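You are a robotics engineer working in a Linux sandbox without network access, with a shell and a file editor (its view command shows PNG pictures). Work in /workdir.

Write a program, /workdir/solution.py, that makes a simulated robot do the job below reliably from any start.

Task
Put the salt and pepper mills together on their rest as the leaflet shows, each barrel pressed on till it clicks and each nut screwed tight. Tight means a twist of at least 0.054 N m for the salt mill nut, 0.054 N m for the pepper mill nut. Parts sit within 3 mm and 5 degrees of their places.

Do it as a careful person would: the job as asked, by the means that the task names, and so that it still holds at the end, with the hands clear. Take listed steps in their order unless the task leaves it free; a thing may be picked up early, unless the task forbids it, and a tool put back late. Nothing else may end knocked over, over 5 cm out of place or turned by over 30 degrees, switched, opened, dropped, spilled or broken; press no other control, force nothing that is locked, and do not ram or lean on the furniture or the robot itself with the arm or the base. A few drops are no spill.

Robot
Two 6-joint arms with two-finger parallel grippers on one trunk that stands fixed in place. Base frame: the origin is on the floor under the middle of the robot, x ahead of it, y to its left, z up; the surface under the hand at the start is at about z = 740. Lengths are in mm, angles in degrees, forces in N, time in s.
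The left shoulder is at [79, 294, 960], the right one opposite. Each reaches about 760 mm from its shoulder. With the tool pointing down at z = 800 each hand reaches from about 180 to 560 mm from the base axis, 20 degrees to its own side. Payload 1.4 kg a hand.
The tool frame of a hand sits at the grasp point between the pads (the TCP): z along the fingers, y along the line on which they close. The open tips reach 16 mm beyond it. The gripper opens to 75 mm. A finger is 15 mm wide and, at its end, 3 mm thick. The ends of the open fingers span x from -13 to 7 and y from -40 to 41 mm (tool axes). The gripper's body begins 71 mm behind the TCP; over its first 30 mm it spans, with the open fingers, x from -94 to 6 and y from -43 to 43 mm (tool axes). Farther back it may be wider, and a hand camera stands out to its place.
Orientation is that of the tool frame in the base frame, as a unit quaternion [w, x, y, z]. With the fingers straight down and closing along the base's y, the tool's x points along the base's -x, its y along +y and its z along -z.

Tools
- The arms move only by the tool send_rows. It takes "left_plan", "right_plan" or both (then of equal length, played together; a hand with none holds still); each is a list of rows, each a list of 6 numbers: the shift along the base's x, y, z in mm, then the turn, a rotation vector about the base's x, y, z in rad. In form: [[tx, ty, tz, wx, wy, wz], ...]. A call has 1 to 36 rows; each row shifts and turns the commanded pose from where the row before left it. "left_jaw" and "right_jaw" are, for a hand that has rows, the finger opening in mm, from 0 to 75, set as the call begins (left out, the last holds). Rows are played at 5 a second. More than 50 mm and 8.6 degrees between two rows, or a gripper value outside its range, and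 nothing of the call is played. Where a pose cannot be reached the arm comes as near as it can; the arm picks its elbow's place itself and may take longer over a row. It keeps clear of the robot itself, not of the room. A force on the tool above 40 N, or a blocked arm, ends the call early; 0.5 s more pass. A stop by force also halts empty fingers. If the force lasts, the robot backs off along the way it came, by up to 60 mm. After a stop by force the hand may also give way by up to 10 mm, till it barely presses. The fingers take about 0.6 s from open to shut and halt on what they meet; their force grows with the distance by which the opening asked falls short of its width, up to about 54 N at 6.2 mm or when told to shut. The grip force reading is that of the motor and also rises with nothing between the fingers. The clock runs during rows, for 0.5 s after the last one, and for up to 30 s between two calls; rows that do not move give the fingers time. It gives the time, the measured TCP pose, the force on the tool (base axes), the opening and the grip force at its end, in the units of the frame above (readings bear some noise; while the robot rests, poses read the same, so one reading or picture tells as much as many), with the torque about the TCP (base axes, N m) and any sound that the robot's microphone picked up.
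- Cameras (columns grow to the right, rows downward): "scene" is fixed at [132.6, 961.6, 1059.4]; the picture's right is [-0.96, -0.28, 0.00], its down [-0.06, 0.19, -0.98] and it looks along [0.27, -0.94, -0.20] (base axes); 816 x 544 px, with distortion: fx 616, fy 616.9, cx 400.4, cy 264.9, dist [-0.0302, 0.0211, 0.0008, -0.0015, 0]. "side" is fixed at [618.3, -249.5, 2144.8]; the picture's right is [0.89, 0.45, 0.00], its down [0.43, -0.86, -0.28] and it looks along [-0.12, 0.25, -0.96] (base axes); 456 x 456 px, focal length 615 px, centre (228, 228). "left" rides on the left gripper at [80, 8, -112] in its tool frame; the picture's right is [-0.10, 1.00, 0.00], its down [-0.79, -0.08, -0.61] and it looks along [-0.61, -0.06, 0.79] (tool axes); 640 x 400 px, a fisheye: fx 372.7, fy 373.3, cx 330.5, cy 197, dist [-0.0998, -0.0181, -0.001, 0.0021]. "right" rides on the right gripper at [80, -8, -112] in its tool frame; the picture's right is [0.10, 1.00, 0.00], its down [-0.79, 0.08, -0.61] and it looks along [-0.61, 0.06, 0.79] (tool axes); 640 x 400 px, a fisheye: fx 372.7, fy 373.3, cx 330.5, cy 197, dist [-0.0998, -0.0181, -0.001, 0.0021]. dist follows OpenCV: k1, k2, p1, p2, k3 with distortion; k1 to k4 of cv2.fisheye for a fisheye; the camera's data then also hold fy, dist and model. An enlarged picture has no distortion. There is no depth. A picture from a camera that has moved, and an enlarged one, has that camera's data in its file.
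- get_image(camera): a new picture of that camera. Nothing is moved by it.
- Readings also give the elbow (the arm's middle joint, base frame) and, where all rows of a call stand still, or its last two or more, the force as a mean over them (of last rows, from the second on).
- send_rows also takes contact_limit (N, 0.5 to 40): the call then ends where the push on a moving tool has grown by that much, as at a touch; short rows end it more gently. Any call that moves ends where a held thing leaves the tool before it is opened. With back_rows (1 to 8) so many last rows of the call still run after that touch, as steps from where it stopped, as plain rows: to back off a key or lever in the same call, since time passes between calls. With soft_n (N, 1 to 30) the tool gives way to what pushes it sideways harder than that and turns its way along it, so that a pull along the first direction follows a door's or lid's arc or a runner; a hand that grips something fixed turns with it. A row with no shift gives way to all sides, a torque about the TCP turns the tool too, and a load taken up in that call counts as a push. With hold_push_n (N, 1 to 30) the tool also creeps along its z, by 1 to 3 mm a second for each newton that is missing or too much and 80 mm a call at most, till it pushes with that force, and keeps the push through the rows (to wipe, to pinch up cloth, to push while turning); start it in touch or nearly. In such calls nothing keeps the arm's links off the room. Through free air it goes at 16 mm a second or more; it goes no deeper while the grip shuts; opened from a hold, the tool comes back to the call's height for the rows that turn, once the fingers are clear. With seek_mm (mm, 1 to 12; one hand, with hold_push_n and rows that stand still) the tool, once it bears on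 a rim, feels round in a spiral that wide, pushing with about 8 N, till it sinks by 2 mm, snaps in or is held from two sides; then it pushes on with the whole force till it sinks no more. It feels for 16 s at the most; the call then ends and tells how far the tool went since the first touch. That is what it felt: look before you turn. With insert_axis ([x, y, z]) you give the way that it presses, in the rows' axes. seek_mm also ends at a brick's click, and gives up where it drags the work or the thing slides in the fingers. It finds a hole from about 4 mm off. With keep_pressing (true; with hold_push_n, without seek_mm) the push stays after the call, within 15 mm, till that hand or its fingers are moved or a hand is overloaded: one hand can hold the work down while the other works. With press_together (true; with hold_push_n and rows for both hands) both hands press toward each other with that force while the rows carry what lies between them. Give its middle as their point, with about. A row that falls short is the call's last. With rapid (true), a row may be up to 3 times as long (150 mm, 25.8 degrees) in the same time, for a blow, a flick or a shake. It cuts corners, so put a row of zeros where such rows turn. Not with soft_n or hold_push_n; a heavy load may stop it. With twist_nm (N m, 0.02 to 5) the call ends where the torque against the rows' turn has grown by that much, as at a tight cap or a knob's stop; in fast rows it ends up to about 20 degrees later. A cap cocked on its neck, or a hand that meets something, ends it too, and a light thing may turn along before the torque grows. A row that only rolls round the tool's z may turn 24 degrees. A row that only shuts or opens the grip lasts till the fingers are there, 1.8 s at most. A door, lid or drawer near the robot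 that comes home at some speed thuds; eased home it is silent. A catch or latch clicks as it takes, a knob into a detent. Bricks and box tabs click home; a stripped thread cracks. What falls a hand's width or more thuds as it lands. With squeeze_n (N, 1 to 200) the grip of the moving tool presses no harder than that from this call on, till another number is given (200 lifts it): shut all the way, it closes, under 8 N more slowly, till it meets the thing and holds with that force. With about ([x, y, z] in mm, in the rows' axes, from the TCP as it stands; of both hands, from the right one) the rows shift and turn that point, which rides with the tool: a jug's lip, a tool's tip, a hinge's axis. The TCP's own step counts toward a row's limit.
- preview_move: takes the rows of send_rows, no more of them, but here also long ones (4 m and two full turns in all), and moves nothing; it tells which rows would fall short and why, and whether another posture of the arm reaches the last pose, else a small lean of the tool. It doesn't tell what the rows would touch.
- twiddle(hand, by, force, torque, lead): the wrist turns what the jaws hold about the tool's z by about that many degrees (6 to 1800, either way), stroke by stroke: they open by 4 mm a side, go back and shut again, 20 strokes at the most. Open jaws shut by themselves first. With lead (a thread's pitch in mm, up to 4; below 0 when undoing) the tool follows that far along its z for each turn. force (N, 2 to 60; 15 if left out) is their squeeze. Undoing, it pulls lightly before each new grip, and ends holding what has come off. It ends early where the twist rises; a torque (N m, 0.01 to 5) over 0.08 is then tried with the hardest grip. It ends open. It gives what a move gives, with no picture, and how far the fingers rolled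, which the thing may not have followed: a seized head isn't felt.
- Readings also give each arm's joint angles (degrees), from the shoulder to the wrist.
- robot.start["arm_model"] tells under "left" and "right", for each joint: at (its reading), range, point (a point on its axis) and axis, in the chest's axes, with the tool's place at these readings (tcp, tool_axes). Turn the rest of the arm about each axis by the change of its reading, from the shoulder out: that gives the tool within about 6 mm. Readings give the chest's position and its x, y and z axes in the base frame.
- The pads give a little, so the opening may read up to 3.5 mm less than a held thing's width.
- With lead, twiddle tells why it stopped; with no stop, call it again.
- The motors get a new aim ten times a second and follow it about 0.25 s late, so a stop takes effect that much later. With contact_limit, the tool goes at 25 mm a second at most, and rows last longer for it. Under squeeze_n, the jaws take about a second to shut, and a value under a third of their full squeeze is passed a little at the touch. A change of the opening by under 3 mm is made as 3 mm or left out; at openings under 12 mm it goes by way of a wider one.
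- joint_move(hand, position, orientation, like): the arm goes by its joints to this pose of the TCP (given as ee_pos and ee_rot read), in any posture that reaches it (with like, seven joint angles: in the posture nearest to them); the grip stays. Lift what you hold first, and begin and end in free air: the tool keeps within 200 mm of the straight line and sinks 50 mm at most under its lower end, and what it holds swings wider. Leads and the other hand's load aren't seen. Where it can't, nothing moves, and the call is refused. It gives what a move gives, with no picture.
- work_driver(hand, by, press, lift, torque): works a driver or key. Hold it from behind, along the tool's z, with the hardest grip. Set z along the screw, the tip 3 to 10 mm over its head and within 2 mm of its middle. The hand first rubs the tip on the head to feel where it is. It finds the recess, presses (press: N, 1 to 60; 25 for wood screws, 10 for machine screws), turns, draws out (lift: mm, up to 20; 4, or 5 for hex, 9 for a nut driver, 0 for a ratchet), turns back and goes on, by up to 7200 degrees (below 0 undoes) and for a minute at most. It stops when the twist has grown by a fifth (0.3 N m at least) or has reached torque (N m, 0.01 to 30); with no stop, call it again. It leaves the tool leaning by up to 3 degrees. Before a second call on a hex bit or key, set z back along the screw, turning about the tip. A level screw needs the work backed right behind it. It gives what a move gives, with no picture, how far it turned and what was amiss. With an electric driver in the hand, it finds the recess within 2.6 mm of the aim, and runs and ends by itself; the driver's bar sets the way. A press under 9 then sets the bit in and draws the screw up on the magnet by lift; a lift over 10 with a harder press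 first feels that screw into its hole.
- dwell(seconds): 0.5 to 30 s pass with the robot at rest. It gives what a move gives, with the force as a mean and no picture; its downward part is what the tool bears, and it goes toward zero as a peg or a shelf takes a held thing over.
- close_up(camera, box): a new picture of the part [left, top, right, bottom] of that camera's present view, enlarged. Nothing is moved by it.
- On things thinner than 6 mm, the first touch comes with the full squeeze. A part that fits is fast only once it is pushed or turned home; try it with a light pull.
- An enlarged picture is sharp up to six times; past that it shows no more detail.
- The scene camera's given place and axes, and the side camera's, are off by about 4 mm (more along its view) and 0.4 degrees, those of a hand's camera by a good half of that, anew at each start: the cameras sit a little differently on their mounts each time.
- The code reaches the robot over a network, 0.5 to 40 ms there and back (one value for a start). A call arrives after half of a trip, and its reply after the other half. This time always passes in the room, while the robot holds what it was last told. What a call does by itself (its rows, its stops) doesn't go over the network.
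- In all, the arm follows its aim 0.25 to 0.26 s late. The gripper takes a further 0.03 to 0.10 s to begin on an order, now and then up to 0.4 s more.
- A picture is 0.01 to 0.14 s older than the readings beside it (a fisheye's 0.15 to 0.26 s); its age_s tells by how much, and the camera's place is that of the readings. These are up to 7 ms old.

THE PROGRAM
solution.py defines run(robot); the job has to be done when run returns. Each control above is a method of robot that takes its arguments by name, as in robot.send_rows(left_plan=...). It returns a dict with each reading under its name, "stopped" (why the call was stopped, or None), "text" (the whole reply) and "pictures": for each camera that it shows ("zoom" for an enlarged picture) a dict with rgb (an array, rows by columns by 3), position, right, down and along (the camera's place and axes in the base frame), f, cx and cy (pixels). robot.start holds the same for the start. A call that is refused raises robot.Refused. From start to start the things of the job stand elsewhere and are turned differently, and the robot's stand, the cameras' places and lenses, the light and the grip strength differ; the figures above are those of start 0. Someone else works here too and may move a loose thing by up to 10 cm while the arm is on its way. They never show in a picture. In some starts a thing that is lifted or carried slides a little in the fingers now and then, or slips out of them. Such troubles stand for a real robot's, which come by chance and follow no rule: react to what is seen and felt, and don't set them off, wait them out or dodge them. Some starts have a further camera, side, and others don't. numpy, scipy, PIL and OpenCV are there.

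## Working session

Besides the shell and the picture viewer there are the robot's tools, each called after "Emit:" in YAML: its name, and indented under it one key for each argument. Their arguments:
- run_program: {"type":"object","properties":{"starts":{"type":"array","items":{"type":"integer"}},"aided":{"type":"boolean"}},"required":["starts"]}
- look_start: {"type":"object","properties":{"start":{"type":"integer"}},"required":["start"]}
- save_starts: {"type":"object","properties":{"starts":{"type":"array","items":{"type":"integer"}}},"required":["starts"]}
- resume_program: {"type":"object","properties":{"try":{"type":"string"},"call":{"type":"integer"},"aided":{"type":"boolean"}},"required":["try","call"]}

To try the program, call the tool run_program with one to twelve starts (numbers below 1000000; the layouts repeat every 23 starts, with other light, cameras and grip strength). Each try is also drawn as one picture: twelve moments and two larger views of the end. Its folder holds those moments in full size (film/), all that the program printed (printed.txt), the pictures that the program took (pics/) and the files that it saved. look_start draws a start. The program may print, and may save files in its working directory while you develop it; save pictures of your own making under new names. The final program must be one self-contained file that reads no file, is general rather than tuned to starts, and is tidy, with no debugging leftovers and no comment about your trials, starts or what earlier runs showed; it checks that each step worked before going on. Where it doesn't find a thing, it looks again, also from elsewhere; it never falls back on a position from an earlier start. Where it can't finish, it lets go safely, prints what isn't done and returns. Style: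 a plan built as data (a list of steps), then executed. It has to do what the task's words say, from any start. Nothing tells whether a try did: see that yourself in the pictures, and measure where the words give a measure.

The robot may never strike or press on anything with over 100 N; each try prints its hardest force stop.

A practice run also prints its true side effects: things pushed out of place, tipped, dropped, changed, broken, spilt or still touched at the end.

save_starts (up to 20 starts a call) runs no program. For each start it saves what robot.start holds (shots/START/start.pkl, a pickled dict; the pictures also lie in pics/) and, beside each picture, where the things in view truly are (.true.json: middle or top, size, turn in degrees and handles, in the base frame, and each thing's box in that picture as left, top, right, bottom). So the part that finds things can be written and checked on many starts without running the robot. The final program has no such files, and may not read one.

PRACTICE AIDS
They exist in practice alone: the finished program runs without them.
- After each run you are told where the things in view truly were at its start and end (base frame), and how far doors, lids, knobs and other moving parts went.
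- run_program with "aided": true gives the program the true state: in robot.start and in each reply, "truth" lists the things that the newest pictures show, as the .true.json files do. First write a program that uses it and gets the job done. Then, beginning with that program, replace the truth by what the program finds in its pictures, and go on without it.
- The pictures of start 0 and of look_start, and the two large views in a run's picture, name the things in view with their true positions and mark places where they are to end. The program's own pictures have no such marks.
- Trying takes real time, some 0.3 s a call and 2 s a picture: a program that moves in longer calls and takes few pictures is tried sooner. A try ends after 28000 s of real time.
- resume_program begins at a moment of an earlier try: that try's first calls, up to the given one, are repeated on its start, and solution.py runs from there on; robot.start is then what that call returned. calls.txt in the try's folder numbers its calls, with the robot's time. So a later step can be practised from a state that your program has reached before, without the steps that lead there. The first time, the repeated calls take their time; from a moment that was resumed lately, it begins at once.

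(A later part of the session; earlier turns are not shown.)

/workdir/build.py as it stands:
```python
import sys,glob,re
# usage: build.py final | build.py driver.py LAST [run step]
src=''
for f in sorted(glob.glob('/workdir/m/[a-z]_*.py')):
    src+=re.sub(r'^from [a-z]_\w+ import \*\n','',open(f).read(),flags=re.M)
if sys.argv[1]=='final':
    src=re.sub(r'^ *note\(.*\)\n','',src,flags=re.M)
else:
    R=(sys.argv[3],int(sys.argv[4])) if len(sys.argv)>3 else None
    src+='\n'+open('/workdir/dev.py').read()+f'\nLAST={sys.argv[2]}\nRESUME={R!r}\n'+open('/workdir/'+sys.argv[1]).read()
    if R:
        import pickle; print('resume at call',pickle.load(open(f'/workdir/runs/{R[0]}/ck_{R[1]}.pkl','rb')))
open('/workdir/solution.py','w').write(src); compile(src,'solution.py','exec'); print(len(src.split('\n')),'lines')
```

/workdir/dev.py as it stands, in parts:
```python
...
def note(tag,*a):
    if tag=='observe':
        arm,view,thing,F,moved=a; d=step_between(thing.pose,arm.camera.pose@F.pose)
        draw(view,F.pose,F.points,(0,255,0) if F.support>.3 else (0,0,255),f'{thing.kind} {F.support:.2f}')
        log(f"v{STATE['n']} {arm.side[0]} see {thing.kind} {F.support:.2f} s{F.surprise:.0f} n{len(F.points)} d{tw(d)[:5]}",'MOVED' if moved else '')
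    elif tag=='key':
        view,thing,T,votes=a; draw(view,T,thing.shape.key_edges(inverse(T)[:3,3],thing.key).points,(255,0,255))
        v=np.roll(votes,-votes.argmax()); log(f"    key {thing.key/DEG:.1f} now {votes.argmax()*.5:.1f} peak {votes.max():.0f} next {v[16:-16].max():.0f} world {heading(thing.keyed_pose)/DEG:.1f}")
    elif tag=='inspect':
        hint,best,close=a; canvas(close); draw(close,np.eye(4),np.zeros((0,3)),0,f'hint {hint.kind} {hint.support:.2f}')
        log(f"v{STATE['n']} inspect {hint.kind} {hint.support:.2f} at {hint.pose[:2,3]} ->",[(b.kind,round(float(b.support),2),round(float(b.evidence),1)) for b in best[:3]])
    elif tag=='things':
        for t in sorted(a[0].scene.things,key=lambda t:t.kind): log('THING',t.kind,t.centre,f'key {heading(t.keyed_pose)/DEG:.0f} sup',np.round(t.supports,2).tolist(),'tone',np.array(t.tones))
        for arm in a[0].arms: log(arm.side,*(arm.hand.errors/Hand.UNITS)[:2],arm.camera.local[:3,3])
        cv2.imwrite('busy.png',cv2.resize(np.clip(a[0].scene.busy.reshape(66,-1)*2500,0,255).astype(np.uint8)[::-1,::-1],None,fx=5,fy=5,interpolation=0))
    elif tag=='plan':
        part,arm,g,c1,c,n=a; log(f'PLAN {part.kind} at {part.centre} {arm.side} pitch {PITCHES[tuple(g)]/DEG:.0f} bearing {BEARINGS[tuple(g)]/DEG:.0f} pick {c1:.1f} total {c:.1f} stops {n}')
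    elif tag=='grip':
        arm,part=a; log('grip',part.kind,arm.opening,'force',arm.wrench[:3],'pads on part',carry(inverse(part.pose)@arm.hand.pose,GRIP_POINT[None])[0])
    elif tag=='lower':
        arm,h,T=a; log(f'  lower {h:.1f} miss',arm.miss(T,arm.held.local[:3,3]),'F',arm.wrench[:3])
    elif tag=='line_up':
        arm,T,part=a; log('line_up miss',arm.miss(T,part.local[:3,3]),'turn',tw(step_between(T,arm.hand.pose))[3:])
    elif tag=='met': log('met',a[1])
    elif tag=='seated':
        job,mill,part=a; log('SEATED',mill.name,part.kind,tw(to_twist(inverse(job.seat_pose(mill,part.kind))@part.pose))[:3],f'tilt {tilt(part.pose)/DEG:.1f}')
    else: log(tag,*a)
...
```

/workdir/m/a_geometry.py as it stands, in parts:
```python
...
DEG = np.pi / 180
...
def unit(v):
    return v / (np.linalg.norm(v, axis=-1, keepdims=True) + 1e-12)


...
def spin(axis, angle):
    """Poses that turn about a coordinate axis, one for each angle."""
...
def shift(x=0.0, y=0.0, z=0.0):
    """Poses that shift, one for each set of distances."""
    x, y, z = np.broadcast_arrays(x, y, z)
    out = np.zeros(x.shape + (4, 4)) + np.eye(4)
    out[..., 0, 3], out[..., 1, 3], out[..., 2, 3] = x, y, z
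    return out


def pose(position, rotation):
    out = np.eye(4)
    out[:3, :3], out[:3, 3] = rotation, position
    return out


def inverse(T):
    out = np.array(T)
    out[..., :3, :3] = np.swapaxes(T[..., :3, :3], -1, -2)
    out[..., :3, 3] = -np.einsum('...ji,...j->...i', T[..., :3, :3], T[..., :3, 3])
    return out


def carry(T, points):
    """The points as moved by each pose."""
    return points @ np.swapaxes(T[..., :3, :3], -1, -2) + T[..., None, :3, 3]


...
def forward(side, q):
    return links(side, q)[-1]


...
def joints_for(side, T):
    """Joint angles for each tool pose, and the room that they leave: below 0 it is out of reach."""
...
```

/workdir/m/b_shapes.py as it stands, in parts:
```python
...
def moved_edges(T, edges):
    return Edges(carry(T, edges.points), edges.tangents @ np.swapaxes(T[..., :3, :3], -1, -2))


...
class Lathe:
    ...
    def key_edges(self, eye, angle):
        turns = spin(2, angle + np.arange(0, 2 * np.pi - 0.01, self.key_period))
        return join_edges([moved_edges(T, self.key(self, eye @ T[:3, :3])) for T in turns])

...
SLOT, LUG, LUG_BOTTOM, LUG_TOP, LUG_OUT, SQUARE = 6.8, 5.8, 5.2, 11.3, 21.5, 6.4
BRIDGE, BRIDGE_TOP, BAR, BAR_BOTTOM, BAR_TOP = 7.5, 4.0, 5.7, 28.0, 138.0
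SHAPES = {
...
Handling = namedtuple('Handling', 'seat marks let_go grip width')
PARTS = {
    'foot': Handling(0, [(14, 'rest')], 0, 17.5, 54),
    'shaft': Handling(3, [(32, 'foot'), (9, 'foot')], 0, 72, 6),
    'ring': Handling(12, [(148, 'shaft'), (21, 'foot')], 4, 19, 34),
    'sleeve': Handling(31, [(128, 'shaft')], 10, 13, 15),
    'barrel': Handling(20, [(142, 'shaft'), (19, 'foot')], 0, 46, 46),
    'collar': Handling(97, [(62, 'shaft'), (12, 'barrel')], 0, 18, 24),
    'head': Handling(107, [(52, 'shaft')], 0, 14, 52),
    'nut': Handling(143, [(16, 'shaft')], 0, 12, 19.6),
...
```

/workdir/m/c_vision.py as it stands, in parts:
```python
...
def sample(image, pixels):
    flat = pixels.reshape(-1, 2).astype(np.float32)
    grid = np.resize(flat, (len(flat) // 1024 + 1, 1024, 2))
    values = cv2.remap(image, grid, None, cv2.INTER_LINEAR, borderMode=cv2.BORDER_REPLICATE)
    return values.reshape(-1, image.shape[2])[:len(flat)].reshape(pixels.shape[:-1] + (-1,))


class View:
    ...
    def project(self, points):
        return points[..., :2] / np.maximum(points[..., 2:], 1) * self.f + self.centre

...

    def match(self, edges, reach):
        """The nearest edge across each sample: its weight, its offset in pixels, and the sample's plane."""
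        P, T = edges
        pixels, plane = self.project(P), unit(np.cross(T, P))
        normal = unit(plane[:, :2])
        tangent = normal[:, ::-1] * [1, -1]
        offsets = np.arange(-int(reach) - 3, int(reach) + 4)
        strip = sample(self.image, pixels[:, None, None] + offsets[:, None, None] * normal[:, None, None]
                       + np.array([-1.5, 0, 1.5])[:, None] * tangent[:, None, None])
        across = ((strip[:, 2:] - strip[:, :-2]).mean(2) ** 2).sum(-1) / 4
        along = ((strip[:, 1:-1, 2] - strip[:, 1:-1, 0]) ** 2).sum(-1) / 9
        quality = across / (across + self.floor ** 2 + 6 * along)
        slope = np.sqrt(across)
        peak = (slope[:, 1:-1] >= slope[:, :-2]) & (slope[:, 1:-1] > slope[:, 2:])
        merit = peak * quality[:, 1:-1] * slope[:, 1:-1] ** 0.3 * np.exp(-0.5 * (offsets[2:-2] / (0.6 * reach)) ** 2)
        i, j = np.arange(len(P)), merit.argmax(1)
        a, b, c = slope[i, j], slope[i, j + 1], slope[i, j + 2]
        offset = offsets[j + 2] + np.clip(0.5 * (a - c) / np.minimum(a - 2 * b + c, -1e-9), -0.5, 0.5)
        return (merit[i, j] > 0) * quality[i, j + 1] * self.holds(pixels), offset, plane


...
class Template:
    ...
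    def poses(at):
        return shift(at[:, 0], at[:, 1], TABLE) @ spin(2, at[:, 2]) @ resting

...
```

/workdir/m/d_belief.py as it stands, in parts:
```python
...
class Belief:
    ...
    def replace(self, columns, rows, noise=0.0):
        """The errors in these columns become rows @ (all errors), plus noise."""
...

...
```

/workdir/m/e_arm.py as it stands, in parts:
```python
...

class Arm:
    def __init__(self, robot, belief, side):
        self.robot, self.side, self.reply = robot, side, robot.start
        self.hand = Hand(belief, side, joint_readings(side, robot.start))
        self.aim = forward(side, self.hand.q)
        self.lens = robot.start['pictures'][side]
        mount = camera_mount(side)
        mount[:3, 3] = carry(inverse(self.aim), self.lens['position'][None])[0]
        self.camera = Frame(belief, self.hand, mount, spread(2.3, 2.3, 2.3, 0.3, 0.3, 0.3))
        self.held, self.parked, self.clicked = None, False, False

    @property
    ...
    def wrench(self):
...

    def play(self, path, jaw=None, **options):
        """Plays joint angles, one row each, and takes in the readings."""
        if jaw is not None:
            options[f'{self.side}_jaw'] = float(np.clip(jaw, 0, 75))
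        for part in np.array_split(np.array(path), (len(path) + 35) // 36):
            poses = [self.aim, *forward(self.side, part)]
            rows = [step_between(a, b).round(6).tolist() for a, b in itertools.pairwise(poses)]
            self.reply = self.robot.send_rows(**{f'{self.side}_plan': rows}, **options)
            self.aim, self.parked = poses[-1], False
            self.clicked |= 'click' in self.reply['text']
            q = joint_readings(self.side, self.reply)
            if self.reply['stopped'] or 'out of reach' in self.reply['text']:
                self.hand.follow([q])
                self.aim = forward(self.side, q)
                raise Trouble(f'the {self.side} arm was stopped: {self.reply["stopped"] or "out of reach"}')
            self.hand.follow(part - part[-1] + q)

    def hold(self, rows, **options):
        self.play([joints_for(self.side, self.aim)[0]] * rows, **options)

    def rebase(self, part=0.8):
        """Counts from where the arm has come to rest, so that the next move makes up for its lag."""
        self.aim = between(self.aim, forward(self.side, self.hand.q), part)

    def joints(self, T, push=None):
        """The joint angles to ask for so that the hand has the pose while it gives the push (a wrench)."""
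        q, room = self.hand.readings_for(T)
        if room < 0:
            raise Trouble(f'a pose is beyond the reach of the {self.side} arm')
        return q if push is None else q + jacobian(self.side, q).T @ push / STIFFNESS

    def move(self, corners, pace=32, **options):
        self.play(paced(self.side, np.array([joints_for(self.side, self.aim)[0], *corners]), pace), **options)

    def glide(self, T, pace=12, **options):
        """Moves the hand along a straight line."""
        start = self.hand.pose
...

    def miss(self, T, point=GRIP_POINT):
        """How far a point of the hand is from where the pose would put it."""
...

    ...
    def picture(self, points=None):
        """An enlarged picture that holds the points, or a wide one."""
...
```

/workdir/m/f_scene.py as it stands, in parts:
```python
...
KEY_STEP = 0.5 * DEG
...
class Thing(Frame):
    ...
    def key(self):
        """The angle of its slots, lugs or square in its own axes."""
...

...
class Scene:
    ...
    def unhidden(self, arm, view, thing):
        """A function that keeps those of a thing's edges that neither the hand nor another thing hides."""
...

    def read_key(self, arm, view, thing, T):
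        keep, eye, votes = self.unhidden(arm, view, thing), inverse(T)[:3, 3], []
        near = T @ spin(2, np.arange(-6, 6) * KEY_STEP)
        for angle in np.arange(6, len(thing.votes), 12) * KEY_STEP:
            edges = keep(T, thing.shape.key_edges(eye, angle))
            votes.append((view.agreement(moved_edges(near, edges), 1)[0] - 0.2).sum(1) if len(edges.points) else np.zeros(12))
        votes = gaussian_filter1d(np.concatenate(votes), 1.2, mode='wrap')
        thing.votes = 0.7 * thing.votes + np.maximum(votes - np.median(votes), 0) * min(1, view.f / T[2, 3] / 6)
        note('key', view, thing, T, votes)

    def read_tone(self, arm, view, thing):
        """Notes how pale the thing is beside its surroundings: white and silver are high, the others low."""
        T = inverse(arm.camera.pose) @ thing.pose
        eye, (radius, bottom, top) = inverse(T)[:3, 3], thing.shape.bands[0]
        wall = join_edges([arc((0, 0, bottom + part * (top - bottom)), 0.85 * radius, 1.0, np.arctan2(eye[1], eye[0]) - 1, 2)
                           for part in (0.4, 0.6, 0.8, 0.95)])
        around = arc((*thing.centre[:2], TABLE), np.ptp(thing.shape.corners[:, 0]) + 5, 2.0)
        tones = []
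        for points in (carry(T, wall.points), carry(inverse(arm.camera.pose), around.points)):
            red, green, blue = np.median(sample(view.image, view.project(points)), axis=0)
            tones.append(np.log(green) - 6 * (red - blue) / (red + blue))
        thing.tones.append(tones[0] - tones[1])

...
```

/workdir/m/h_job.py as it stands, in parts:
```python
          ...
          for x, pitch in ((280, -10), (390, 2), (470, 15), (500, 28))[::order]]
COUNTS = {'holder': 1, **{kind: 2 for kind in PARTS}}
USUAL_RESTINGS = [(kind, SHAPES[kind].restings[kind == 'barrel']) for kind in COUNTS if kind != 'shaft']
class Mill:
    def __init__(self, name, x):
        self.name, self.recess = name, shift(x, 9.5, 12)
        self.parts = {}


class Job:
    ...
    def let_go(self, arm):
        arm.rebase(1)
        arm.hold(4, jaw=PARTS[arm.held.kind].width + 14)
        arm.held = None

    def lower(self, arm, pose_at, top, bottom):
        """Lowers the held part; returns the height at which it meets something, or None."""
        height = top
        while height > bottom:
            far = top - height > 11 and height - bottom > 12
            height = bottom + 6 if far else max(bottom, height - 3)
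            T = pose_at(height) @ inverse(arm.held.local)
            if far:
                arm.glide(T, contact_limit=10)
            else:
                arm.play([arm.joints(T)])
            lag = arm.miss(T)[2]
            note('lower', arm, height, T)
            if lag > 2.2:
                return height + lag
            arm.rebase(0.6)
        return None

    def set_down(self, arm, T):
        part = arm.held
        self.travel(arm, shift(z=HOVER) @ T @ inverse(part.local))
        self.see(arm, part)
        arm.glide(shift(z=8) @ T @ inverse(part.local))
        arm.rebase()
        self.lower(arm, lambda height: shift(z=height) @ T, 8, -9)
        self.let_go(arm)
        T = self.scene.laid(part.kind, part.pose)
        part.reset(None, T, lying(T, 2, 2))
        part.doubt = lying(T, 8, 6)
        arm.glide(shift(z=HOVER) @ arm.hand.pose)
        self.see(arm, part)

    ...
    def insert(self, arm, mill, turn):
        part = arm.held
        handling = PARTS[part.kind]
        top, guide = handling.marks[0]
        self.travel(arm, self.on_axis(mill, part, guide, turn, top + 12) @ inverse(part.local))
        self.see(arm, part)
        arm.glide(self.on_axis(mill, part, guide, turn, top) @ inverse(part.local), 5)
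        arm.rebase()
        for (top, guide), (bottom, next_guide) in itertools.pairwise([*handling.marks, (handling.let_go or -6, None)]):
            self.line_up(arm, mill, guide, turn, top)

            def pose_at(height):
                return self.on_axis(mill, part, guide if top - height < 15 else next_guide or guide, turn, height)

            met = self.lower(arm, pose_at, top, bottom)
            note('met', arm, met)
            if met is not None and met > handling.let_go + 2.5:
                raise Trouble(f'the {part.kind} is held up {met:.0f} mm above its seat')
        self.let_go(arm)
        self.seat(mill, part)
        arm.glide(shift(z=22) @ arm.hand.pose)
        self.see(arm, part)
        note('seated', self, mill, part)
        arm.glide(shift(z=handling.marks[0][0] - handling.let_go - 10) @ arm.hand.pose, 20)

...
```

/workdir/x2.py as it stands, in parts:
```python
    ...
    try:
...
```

```bash
cd /workdir; python3 - <<'EOF'
p='m/b_shapes.py'; s=open(p).read()
s=s.replace('BAR_TOP = 7.5, 4.0','BAR_TOP = 8.6, 4.0')
s=s.replace("'shaft': Handling(3, [(32, 'foot'), (9, 'foot')], 0, 72, 6)","'shaft': Handling(0, [(35, 'foot'), (10, 'foot')], 0, 72, 6)")
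s=s.replace("'ring': Handling(12, [(148, 'shaft'), (21, 'foot')], 4, 19, 34)","'ring': Handling(16, [(142, 'shaft'), (17, 'foot')], 0, 19, 34)")
open(p,'w').write(s)
p='m/c_vision.py'; s=open(p).read()
s=s.replace('''    def match(self, edges, reach):''','''    def relief(self, edges):
        """How much a short piece round each edge sample stands out, from 0 to 1, and its stroke in the picture."""
        piece = self.project(edges.points[..., None, :] + edges.tangents[..., None, :] * np.linspace(-0.9, 0.9, 4)[:, None])
        stroke = piece[..., -1, :] - piece[..., 0, :]
        a, b = (sample(self.image, piece + unit(stroke)[..., None, ::-1] * [side, -side]).mean(-2) for side in (1.3, -1.3))
        contrast = np.linalg.norm(a - b, axis=-1) / (np.linalg.norm(a + b, axis=-1) / 2 + 0.3)
        return contrast / (contrast + 0.08), stroke

    def match(self, edges, reach):''')
open(p,'w').write(s)
p='m/f_scene.py'; s=open(p).read()
a=s.index('    def read_key('); b=s.index('    def read_tone(')
s=s[:a]+'''    def read_key(self, arm, view, thing, T):
        """Votes on the angle of a thing's key. An edge counts as much as a turn would move it across itself."""
        keep, eye, votes = self.unhidden(arm, view, thing), inverse(T)[:3, 3], np.zeros(len(thing.votes))
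        near, pixels_a_mm = T @ spin(2, np.arange(-6, 6) * KEY_STEP), view.f / T[2, 3]
        for k in range(6, len(votes), 12):
            edges = keep(T, thing.shape.key_edges(eye, k * KEY_STEP))
            if len(edges.points):
                relief, stroke = view.relief(moved_edges(near, edges))
                way = unit(view.project(carry(near @ spin(2, 0.01), edges.points)) - view.project(carry(near, edges.points)))
                weight = np.linalg.norm(stroke, axis=-1) / pixels_a_mm * (1 - (way * unit(stroke)).sum(-1) ** 2)
                votes[k - 6:k + 6] = (relief * weight).sum(1) / (weight.sum(1) + 10)
        votes = gaussian_filter1d(votes, 1.2, mode='wrap') - gaussian_filter1d(votes, 16, mode='wrap')
        thing.votes = 0.7 * thing.votes + np.maximum(votes, 0) * min(1, pixels_a_mm / 6) ** 2
        note('key', view, thing, T, 100 * votes)

'''+s[b:]
open(p,'w').write(s)
EOF
python3 build.py x2.py 5
```

```text
1832 lines
```

Emit:
run_program:
  starts: [0,10]

```text
start 0: the program ran to its end; ended at 185 s after 150 calls; force stops 0; side effects: none; picture: runs/016_start0/film.png
truly, at the start (base frame, mm): mill rest middle [354.0, 15.0, 750.0], turned -165.0 degrees; salt mill foot middle [583.0, -258.0, 754.0], turned -120.0 degrees; salt mill shaft middle [590.0, -157.0, 828.0], turned -90.0 degrees; salt burr ring middle [470.0, 184.0, 751.0], turned 86.0 degrees; spacer sleeve middle [567.0, -7.0, 751.0], turned 97.0 degrees; guide collar middle [751.0, -186.0, 749.0], turned 84.0 degrees; salt mill head middle [519.0, 86.0, 758.0], turned 162.0 degrees; pepper mill foot middle [566.0, 411.0, 754.0], turned -169.0 degrees; pepper mill shaft middle [589.0, -93.0, 828.0], turned -65.0 degrees; pepper burr ring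 middle [722.0, -90.0, 751.0], turned 174.0 degrees; spacer sleeve middle [620.0, 149.0, 751.0], turned -43.0 degrees; guide collar middle [600.0, 79.0, 749.0], turned -129.0 degrees; pepper mill head middle [248.0, 246.0, 758.0], turned 40.0 degrees; salt mill barrel middle [510.0, 293.0, 766.0], turned -31.0 degrees; salt mill nut middle [377.0, -98.0, 749.0], turned -57.0 degrees; pepper mill barrel middle [457.0, -206.0, 766.0], turned -91.0 degrees
truly, at the end (base frame, mm): mill rest middle [354.0, 15.0, 750.0], turned -165.0 degrees; salt mill foot middle [405.0, 19.0, 767.0], turned -40.0 degrees; salt mill shaft middle [590.0, -157.0, 828.0], turned -90.0 degrees; salt burr ring middle [470.0, 184.0, 751.0], turned 86.0 degrees; spacer sleeve middle [567.0, -7.0, 751.0], turned 97.0 degrees; guide collar middle [751.0, -186.0, 749.0], turned 84.0 degrees; salt mill head middle [519.0, 86.0, 758.0], turned 162.0 degrees; pepper mill foot middle [308.0, -7.0, 767.0], turned -129.0 degrees; pepper mill shaft middle [589.0, -93.0, 828.0], turned -65.0 degrees; pepper burr ring middle [722.0, -90.0, 751.0], turned 174.0 degrees; spacer sleeve middle [620.0, 149.0, 751.0], turned -43.0 degrees; guide collar middle [600.0, 79.0, 749.0], turned -129.0 degrees; pepper mill head middle [248.0, 246.0, 758.0], turned 40.0 degrees; salt mill barrel middle [510.0, 293.0, 766.0], turned -31.0 degrees; salt mill nut middle [377.0, -98.0, 749.0], turned -57.0 degrees; pepper mill barrel middle [457.0, -206.0, 766.0], turned -91.0 degrees
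{'send_rows': [76, 86.30000000000001], 'close_up': [74, 87.10000000000001]}

start 10: the program ran to its end; ended at 138 s after 117 calls; force stops 0; side effects: salt foot is still touched; picture: runs/016_start10/film.png
truly, at the start (base frame, mm): mill rest middle [337.0, -176.0, 750.0], turned 26.0 degrees; salt mill foot middle [463.0, -462.0, 754.0], turned -66.0 degrees; salt mill shaft middle [560.0, -413.0, 828.0], turned -117.0 degrees; salt burr ring middle [518.0, 41.0, 751.0], turned 118.0 degrees; spacer sleeve middle [487.0, -309.0, 751.0], turned 134.0 degrees; guide collar middle [726.0, -389.0, 749.0], turned -156.0 degrees; salt mill head middle [338.0, -19.0, 758.0], turned 6.0 degrees; pepper mill foot middle [433.0, -21.0, 754.0], turned 83.0 degrees; pepper mill shaft middle [589.0, -356.0, 828.0], turned -92.0 degrees; pepper burr ring middle [617.0, -99.0, 751.0], turned 92.0 degrees; spacer sleeve middle [597.0, -526.0, 751.0], turned 38.0 degrees; guide collar middle [608.0, 72.0, 749.0], turned 81.0 degrees; pepper mill head middle [561.0, 156.0, 758.0], turned 153.0 degrees; salt mill barrel middle [384.0, 211.0, 766.0], turned -132.0 degrees; salt mill nut middle [379.0, -345.0, 749.0], turned -153.0 degrees; pepper mill barrel middle [523.0, -149.0, 766.0], turned 128.0 degrees
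truly, at the end (base frame, mm): mill rest middle [337.0, -176.0, 750.0], turned 26.0 degrees; salt mill foot middle [291.0, -188.0, 779.0], turned 20.0 degrees; salt mill shaft middle [560.0, -413.0, 828.0], turned -117.0 degrees; salt burr ring middle [518.0, 41.0, 751.0], turned 118.0 degrees; spacer sleeve middle [487.0, -309.0, 751.0], turned 134.0 degrees; guide collar middle [726.0, -389.0, 749.0], turned -156.0 degrees; salt mill head middle [338.0, -19.0, 758.0], turned 6.0 degrees; pepper mill foot middle [433.0, -21.0, 754.0], turned 83.0 degrees; pepper mill shaft middle [589.0, -356.0, 828.0], turned -92.0 degrees; pepper burr ring middle [617.0, -99.0, 751.0], turned 92.0 degrees; spacer sleeve middle [597.0, -526.0, 751.0], turned 38.0 degrees; guide collar middle [608.0, 72.0, 749.0], turned 81.0 degrees; pepper mill head middle [561.0, 156.0, 758.0], turned 153.0 degrees; salt mill barrel middle [384.0, 211.0, 766.0], turned -132.0 degrees; salt mill nut middle [379.0, -345.0, 749.0], turned -153.0 degrees; pepper mill barrel middle [523.0, -149.0, 766.0], turned 128.0 degrees
FAIL 3 fit the salt mill's foot Trouble('the foot is held up 13 mm above its seat')
{'send_rows': [48, 55.599999999999994], 'close_up': [69, 80.9]}
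```

```bash
cd /workdir; for s in 0 10; do sed -n '/===== 3/,$p' runs/016_start$s/log.txt | cut -c1-170 | grep -v "^  File\|^    [a-z]" | head -100; done
```

```text
[93] ===== 3 fit the salt mill's foot clock 109 real 147 cpu 36
[93] PLAN foot at [ 578.8 -266.9  754. ] right pitch 21 bearing 290 pick 0.0 total 0.1 stops 0
[95] v58 r see foot 0.76 s4 n556 d[ 0.4  0.1 -1.6 -0.1 -0. ] 
[95]     key 59.5 now 59.5 peak 31 next 8 world 59.5
[97] v59 r see foot 0.77 s5 n509 d[-0.8  0.7 -0.2 -0.2  0.1] 
[97]     key 59.5 now 59.5 peak 33 next 11 world 59.5
[106] grip foot 52.9 force [-0.5 -0.   0.3] pads on part [ 0.6  0.1 18. ]
[108] v60 r see foot 0.80 s5 n469 d[ 1.1 -0.3  1.2 -0.3 -0.1] 
[108]     key 59.5 now 59.0 peak 31 next 12 world 59.8
[110] v61 r see rest 0.77 s2 n107 d[-0.2 -0.5 -0.4 -0.  -0.2] 
[110] v61 r see foot 0.74 s0 n463 d[ 0.  -0.1  0.1 -0.  -0. ] 
[110]     key 59.5 now 59.5 peak 25 next 11 world 139.3
[112] v62 r see foot 0.75 s0 n468 d[-0.  -0.1  0.1 -0.  -0. ] 
[112]     key 59.0 now 59.0 peak 27 next 12 world 139.3
[112] v62 r see rest 0.78 s5 n98 d[ 0.6  0.5  0.3  0.1 -0.3] 
[112] line_up miss [ 0.5 -1.1  0.4] turn [-0.   0.1 -0.1]
[114]   lower 11.0 miss [-0.2  0.2 -0.1] F [0.2 0.9 0.4]
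[115]   lower 8.0 miss [-0.7 -0.4 -0.7] F [ 0.1 -0.5 -0.5]
[116]   lower 5.0 miss [0.2 0.4 1.1] F [-0.7 -0.6  1.5]
[117]   lower 2.0 miss [-0.   0.   0.4] F [ 0.5 -0.1 -0.3]
[118]   lower -1.0 miss [0.3 0.6 2.1] F [ 0.4 -1.3  3.1]
[119]   lower -4.0 miss [0.3 0.6 5.1] F [-0.2 -1.3  4.1]
[119] met 1.0516626256267045
[122] v63 r see rest 0.77 s3 n157 d[ 0.1  0.   0.6 -0.1 -0. ] 
[122] v63 r see foot 0.56 s2 n431 d[-0.   0.1  1.3 -0.2  0.3] 
[122]     key 59.0 now 59.0 peak 18 next 8 world 139.5
[122] SEATED salt foot [0.  0.2 1.2] tilt 0.5
[123] ===== 4 fit the pepper mill's foot clock 145 real 177 cpu 38
[123] PLAN foot at [569.6 402.2 754. ] left pitch -15 bearing 250 pick 0.8 total 3.1 stops 0
[127] v64 l see foot 0.68 s1 n684 d[-0.6 -0.5 -1.  -0.2  0.1] 
[127]     key 10.0 now 10.0 peak 31 next 12 world 10.0
[129] v65 l see foot 0.63 s1 n684 d[ 0.1  0.1 -0.3 -0.1 -0. ] 
[129]     key 10.0 now 10.5 peak 27 next 9 world 9.8
[132] grip foot 52.9 force [ 0.6  0.  -0. ] pads on part [-1.  -0.7 14.9]
[134] v66 l see foot 0.64 s6 n646 d[-0.2 -1.1  0.8 -0.1 -0. ] 
[134]     key 10.5 now 10.5 peak 26 next 9 world 10.3
[136] v67 l see rest 0.86 s1 n109 d[-0.3 -0.7 -0.2 -0.1 -0.1] 
[136] v67 l see foot 0.65 s1 n657 d[-0.1  0.1  0.4 -0.1  0. ] 
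[136]     key 10.5 now 10.5 peak 26 next 9 world 50.1
[138] v68 l see foot 0.65 s0 n650 d[-0.   0.1  0.3 -0.  -0. ] 
[138]     key 10.5 now 10.5 peak 25 next 10 world 50.0
[138] v68 l see rest 0.82 s1 n119 d[ 0.2 -0.2 -0.1 -0.2 -0.1] 
[138] line_up miss [ 1.7 -0.4 -0.7] turn [-0.2 -0.  -0. ]
[141] v69 l see foot 0.65 s0 n657 d[-0.   0.   0.1 -0.   0. ] 
[141]     key 10.5 now 10.5 peak 26 next 9 world 49.9
[141] v69 l see rest 0.84 s3 n120 d[-0.3 -0.2  0.4 -0.1 -0. ] 
[141] line_up miss [ 0.2  0.  -0.4] turn [ 0.   0.2 -0.1]
[142]   lower 11.0 miss [ 0.2 -0.3  1.7] F [ 0.8 -0.3 -1.6]
[143]   lower 8.0 miss [ 0.2 -0.4  1.8] F [-0.1  0.3  0.7]
[144]   lower 5.0 miss [-0.3 -1.1  0.8] F [ 1.8 -2.8 -1.6]
[145]   lower 2.0 miss [-0.8 -0.2  0.7] F [0.3 0.9 0.2]
[146]   lower -1.0 miss [-0.4 -0.5  2.3] F [ 1.2 -0.3  0.4]
[146] met 1.3243227151804149
[149] v70 l see rest 0.89 s10 n116 d[ 0.5 -1.5  1.5 -0.2 -0. ] MOVED
[149] v70 l see foot 0.70 s4 n582 d[-0.5 -0.4  1.8 -0.1 -0.1] 
[149]     key 10.5 now 10.5 peak 34 next 12 world 50.1
[149] SEATED pepper foot [-0.4 -0.5  1.4] tilt 0.2
[150] ===== end 5
[96] ===== 3 fit the salt mill's foot clock 112 real 151 cpu 37
[96] PLAN foot at [ 467.9 -454.3  753.9] right pitch 21 bearing 210 pick 0.0 total 0.1 stops 0
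[98] v57 r see foot 0.61 s1 n543 d[-0.3 -0.4 -0.6  0.  -0.1] 
[98]     key 115.0 now 115.0 peak 27 next 6 world 115.0
[100] v58 r see foot 0.73 s22 n529 d[-2.2  0.4 -2.8  0.   0.6] MOVED
[100]     key 116.5 now 117.0 peak 32 next 5 world 114.2
[107] grip foot 53.1 force [-0.1 -0.3  0.1] pads on part [-0.1 -0.  17.1]
[109] v59 r see foot 0.72 s16 n444 d[ 1.7 -1.2  1.9 -0.  -0.1] 
[109]     key 117.0 now 117.5 peak 33 next 8 world 114.8
[111] v60 r see rest 0.74 s4 n151 d[-1.7 -0.5 -0.5 -0.2  0.1] 
[111] v60 r see foot 0.69 s0 n436 d[-0.1 -0.2  0.2 -0.1  0.1] 
[111]     key 117.5 now 117.5 peak 24 next 5 world -160.0
[113] v61 r see foot 0.69 s0 n440 d[-0.1 -0.2  0.2 -0.   0.1] 
[113]     key 117.5 now 117.5 peak 26 next 5 world -159.6
[113] v61 r see rest 0.75 s8 n218 d[-0.4 -0.2  0.7 -0.1 -0.1] 
[113] line_up miss [ 0.5 -0.8 -0.6] turn [-0.3  0.1 -0.1]
[117]   lower 11.0 miss [1.7 1.5 2.5] F [-0.4  0.5  0.2]
[117] met 13.470728999429639
[117] Traceback (most recent call last):
    ~~~~~~~~~~~^^^^^^^^^^^^^^^^^^^^^
           ~~~~~~~~~~~^^^^^^^^^^^^^^^^^^^^^^^
<run_path>.Trouble: the foot is held up 13 mm above its seat
```

```bash
cd /workdir; python3 - <<'EOF'
p='m/e_arm.py'; s=open(p).read()
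s=s.replace('''class Arm:
    def __init__(self, robot, belief, side):''','''class Arm:
    """An arm is sent to its aim (joint angles) plus a trim, which makes up for its sag and friction."""

    def __init__(self, robot, belief, side):''')
s=s.replace('''        self.aim = forward(side, self.hand.q)
        self.lens''','''        self.aim, self.trim, self.sent = self.hand.q, np.zeros(6), forward(side, self.hand.q)
        self.lens''')
s=s.replace("carry(inverse(self.aim), self.lens","carry(inverse(self.sent), self.lens")
s=s.replace("poses = [self.aim, *forward(self.side, part)]","poses = [self.sent, *forward(self.side, part + self.trim)]")
s=s.replace("self.aim, self.parked = poses[-1], False","self.aim, self.sent, self.parked = part[-1], poses[-1], False")
s=s.replace("                self.aim = forward(self.side, q)\n","                self.aim, self.sent = q - self.trim, forward(self.side, q)\n")
s=s.replace("self.play([joints_for(self.side, self.aim)[0]] * rows, **options)","self.play([self.aim] * rows, **options)")
a=s.index('    def rebase('); b=s.index('    def joints(')
s=s[:a]+'''    def rebase(self, part=0.8, wanted=None):
        """Trims by a part of the lag behind the aim, or behind the wanted angles; the next move makes up for it."""
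        lag = part * ((self.aim if wanted is None else wanted) - self.hand.q)
        self.trim, self.aim = self.trim + lag, self.aim - lag

'''+s[b:]
s=s.replace("np.array([joints_for(self.side, self.aim)[0], *corners])","np.array([self.aim, *corners])")
open(p,'w').write(s)
p='m/h_job.py'; s=open(p).read()
s=s.replace("shift(x, 9.5, 12)","shift(x, 9.5, 13)")
s=s.replace('''        arm.rebase(1)
        arm.hold(4, jaw=PARTS''','''        arm.play([arm.hand.q])
        arm.hold(4, jaw=PARTS''')
a=s.index('    def lower('); b=s.index('    def set_down(')
s=s[:a]+'''    def lower(self, arm, pose_at, top, bottom, entry):
        """Lowers the held part, steering it until it is at the entry; returns the height at which it meets something."""
        part, height, tries = arm.held, top, 0
        while height > bottom:
            far = entry - height > 8 and height - bottom > 14
            off = np.linalg.norm((part.pose[:3, 3] - pose_at(height)[:3, 3])[:2])
            if entry < height <= entry + 3 and off > 0.7 and tries < 4:
                tries += 1
            else:
                height = bottom + 8 if far else max(bottom, height - 2.5)
            T = pose_at(height) @ inverse(part.local)
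            if far:
                arm.glide(T, contact_limit=10)
            else:
                arm.play([arm.joints(T)])
            lag = arm.miss(T)[2]
            note('lower', arm, height, T)
            if lag > 4.5:
                return height + lag
            if height + lag > entry + 0.5 or far:
                arm.rebase(0.6, arm.joints(shift(z=max(0, lag - 0.5)) @ T))
        return None

'''+s[b:]
s=s.replace("self.lower(arm, lambda height: shift(z=height) @ T, 8, -9)","self.lower(arm, lambda height: shift(z=height) @ T, 8, -10, 8)")
s=s.replace("(handling.let_go or -6, None)","(handling.let_go or -9, None)")
s=s.replace("met = self.lower(arm, pose_at, top, bottom)","met = self.lower(arm, pose_at, top, bottom, top - LEAD)")
s=s.replace("COUNTS = {","LEAD = 7\nCOUNTS = {")
open(p,'w').write(s)
p='m/b_shapes.py'; s=open(p).read()
s=s.replace("'shaft': Handling(0, [(35, 'foot'), (10, 'foot')]","'shaft': Handling(0, [(35, 'foot'), (11, 'foot')]")
s=s.replace("[(142, 'shaft'), (17, 'foot')]","[(141, 'shaft'), (19, 'foot')]")
s=s.replace("'sleeve': Handling(31, [(128, 'shaft')]","'sleeve': Handling(28, [(129, 'shaft')]")
s=s.replace("[(142, 'shaft'), (19, 'foot')], 0, 46, 46)","[(137, 'shaft'), (15, 'foot')], 0, 46, 46)")
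s=s.replace("[(62, 'shaft'), (12, 'barrel')]","[(60, 'shaft'), (14, 'barrel')]")
s=s.replace("[(52, 'shaft')]","[(50, 'shaft')]")
open(p,'w').write(s)
p='dev.py'; s=open(p).read()
s=s.replace("'F',arm.wrench[:3])\n    elif tag=='line_up'","'F',arm.wrench[:3],'trim',arm.trim/DEG)\n    elif tag=='line_up'")
open(p,'w').write(s)
EOF
python3 build.py x2.py 9
```

```text
1841 lines
```

Emit:
run_program:
  starts: [0,10]

```text
start 0: the program ran to its end; ended at 138 s after 123 calls; force stops 0; side effects: salt foot is still touched; picture: runs/017_start0/film.png
truly, at the start (base frame, mm): mill rest middle [354.0, 15.0, 750.0], turned -165.0 degrees; salt mill foot middle [583.0, -258.0, 754.0], turned -120.0 degrees; salt mill shaft middle [590.0, -157.0, 828.0], turned -90.0 degrees; salt burr ring middle [470.0, 184.0, 751.0], turned 86.0 degrees; spacer sleeve middle [567.0, -7.0, 751.0], turned 97.0 degrees; guide collar middle [751.0, -186.0, 749.0], turned 84.0 degrees; salt mill head middle [519.0, 86.0, 758.0], turned 162.0 degrees; pepper mill foot middle [566.0, 411.0, 754.0], turned -169.0 degrees; pepper mill shaft middle [589.0, -93.0, 828.0], turned -65.0 degrees; pepper burr ring middle [722.0, -90.0, 751.0], turned 174.0 degrees; spacer sleeve middle [620.0, 149.0, 751.0], turned -43.0 degrees; guide collar middle [600.0, 79.0, 749.0], turned -129.0 degrees; pepper mill head middle [248.0, 246.0, 758.0], turned 40.0 degrees; salt mill barrel middle [510.0, 293.0, 766.0], turned -31.0 degrees; salt mill nut middle [377.0, -98.0, 749.0], turned -57.0 degrees; pepper mill barrel middle [457.0, -206.0, 766.0], turned -91.0 degrees
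truly, at the end (base frame, mm): mill rest middle [354.0, 15.0, 750.0], turned -165.0 degrees; salt mill foot middle [405.0, 19.0, 778.0], turned -41.0 degrees; salt mill shaft middle [590.0, -157.0, 828.0], turned -90.0 degrees; salt burr ring middle [470.0, 184.0, 751.0], turned 86.0 degrees; spacer sleeve middle [567.0, -7.0, 751.0], turned 97.0 degrees; guide collar middle [751.0, -186.0, 749.0], turned 84.0 degrees; salt mill head middle [519.0, 86.0, 758.0], turned 162.0 degrees; pepper mill foot middle [566.0, 411.0, 754.0], turned -169.0 degrees; pepper mill shaft middle [589.0, -93.0, 828.0], turned -65.0 degrees; pepper burr ring middle [722.0, -90.0, 751.0], turned 174.0 degrees; spacer sleeve middle [620.0, 149.0, 751.0], turned -43.0 degrees; guide collar middle [600.0, 79.0, 749.0], turned -129.0 degrees; pepper mill head middle [248.0, 246.0, 758.0], turned 40.0 degrees; salt mill barrel middle [510.0, 293.0, 766.0], turned -31.0 degrees; salt mill nut middle [377.0, -98.0, 749.0], turned -57.0 degrees; pepper mill barrel middle [457.0, -206.0, 766.0], turned -91.0 degrees
FAIL 3 fit the salt mill's foot Trouble('the foot is held up 12 mm above its seat')
{'send_rows': [54, 52.800000000000004], 'close_up': [69, 71.19999999999997]}

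start 10: the program ran to its end; ended at 290 s after 282 calls; force stops 0; side effects: pepper shaft is still touched; picture: runs/017_start10/film.png
truly, at the start (base frame, mm): mill rest middle [337.0, -176.0, 750.0], turned 26.0 degrees; salt mill foot middle [463.0, -462.0, 754.0], turned -66.0 degrees; salt mill shaft middle [560.0, -413.0, 828.0], turned -117.0 degrees; salt burr ring middle [518.0, 41.0, 751.0], turned 118.0 degrees; spacer sleeve middle [487.0, -309.0, 751.0], turned 134.0 degrees; guide collar middle [726.0, -389.0, 749.0], turned -156.0 degrees; salt mill head middle [338.0, -19.0, 758.0], turned 6.0 degrees; pepper mill foot middle [433.0, -21.0, 754.0], turned 83.0 degrees; pepper mill shaft middle [589.0, -356.0, 828.0], turned -92.0 degrees; pepper burr ring middle [617.0, -99.0, 751.0], turned 92.0 degrees; spacer sleeve middle [597.0, -526.0, 751.0], turned 38.0 degrees; guide collar middle [608.0, 72.0, 749.0], turned 81.0 degrees; pepper mill head middle [561.0, 156.0, 758.0], turned 153.0 degrees; salt mill barrel middle [384.0, 211.0, 766.0], turned -132.0 degrees; salt mill nut middle [379.0, -345.0, 749.0], turned -153.0 degrees; pepper mill barrel middle [523.0, -149.0, 766.0], turned 128.0 degrees
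truly, at the end (base frame, mm): mill rest middle [337.0, -176.0, 750.0], turned 26.0 degrees; salt mill foot middle [288.0, -189.0, 767.0], turned 19.0 degrees; salt mill shaft middle [288.0, -189.0, 829.0], turned -45.0 degrees; salt burr ring middle [518.0, 41.0, 751.0], turned 118.0 degrees; spacer sleeve middle [487.0, -309.0, 751.0], turned 134.0 degrees; guide collar middle [726.0, -389.0, 749.0], turned -156.0 degrees; salt mill head middle [338.0, -19.0, 758.0], turned 6.0 degrees; pepper mill foot middle [378.0, -144.0, 767.0], turned 32.0 degrees; pepper mill shaft middle [377.0, -145.0, 832.0], turned -42.0 degrees; pepper burr ring middle [617.0, -99.0, 751.0], turned 92.0 degrees; spacer sleeve middle [597.0, -526.0, 751.0], turned 38.0 degrees; guide collar middle [608.0, 72.0, 749.0], turned 81.0 degrees; pepper mill head middle [561.0, 156.0, 758.0], turned 153.0 degrees; salt mill barrel middle [384.0, 211.0, 766.0], turned -132.0 degrees; salt mill nut middle [379.0, -345.0, 749.0], turned -153.0 degrees; pepper mill barrel middle [523.0, -149.0, 766.0], turned 128.0 degrees
FAIL 6 fit the pepper mill's shaft Trouble('the shaft is held up 9 mm above its seat')
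{'send_rows': [193, 152.59999999999994], 'close_up': [89, 93.80000000000001]}
```

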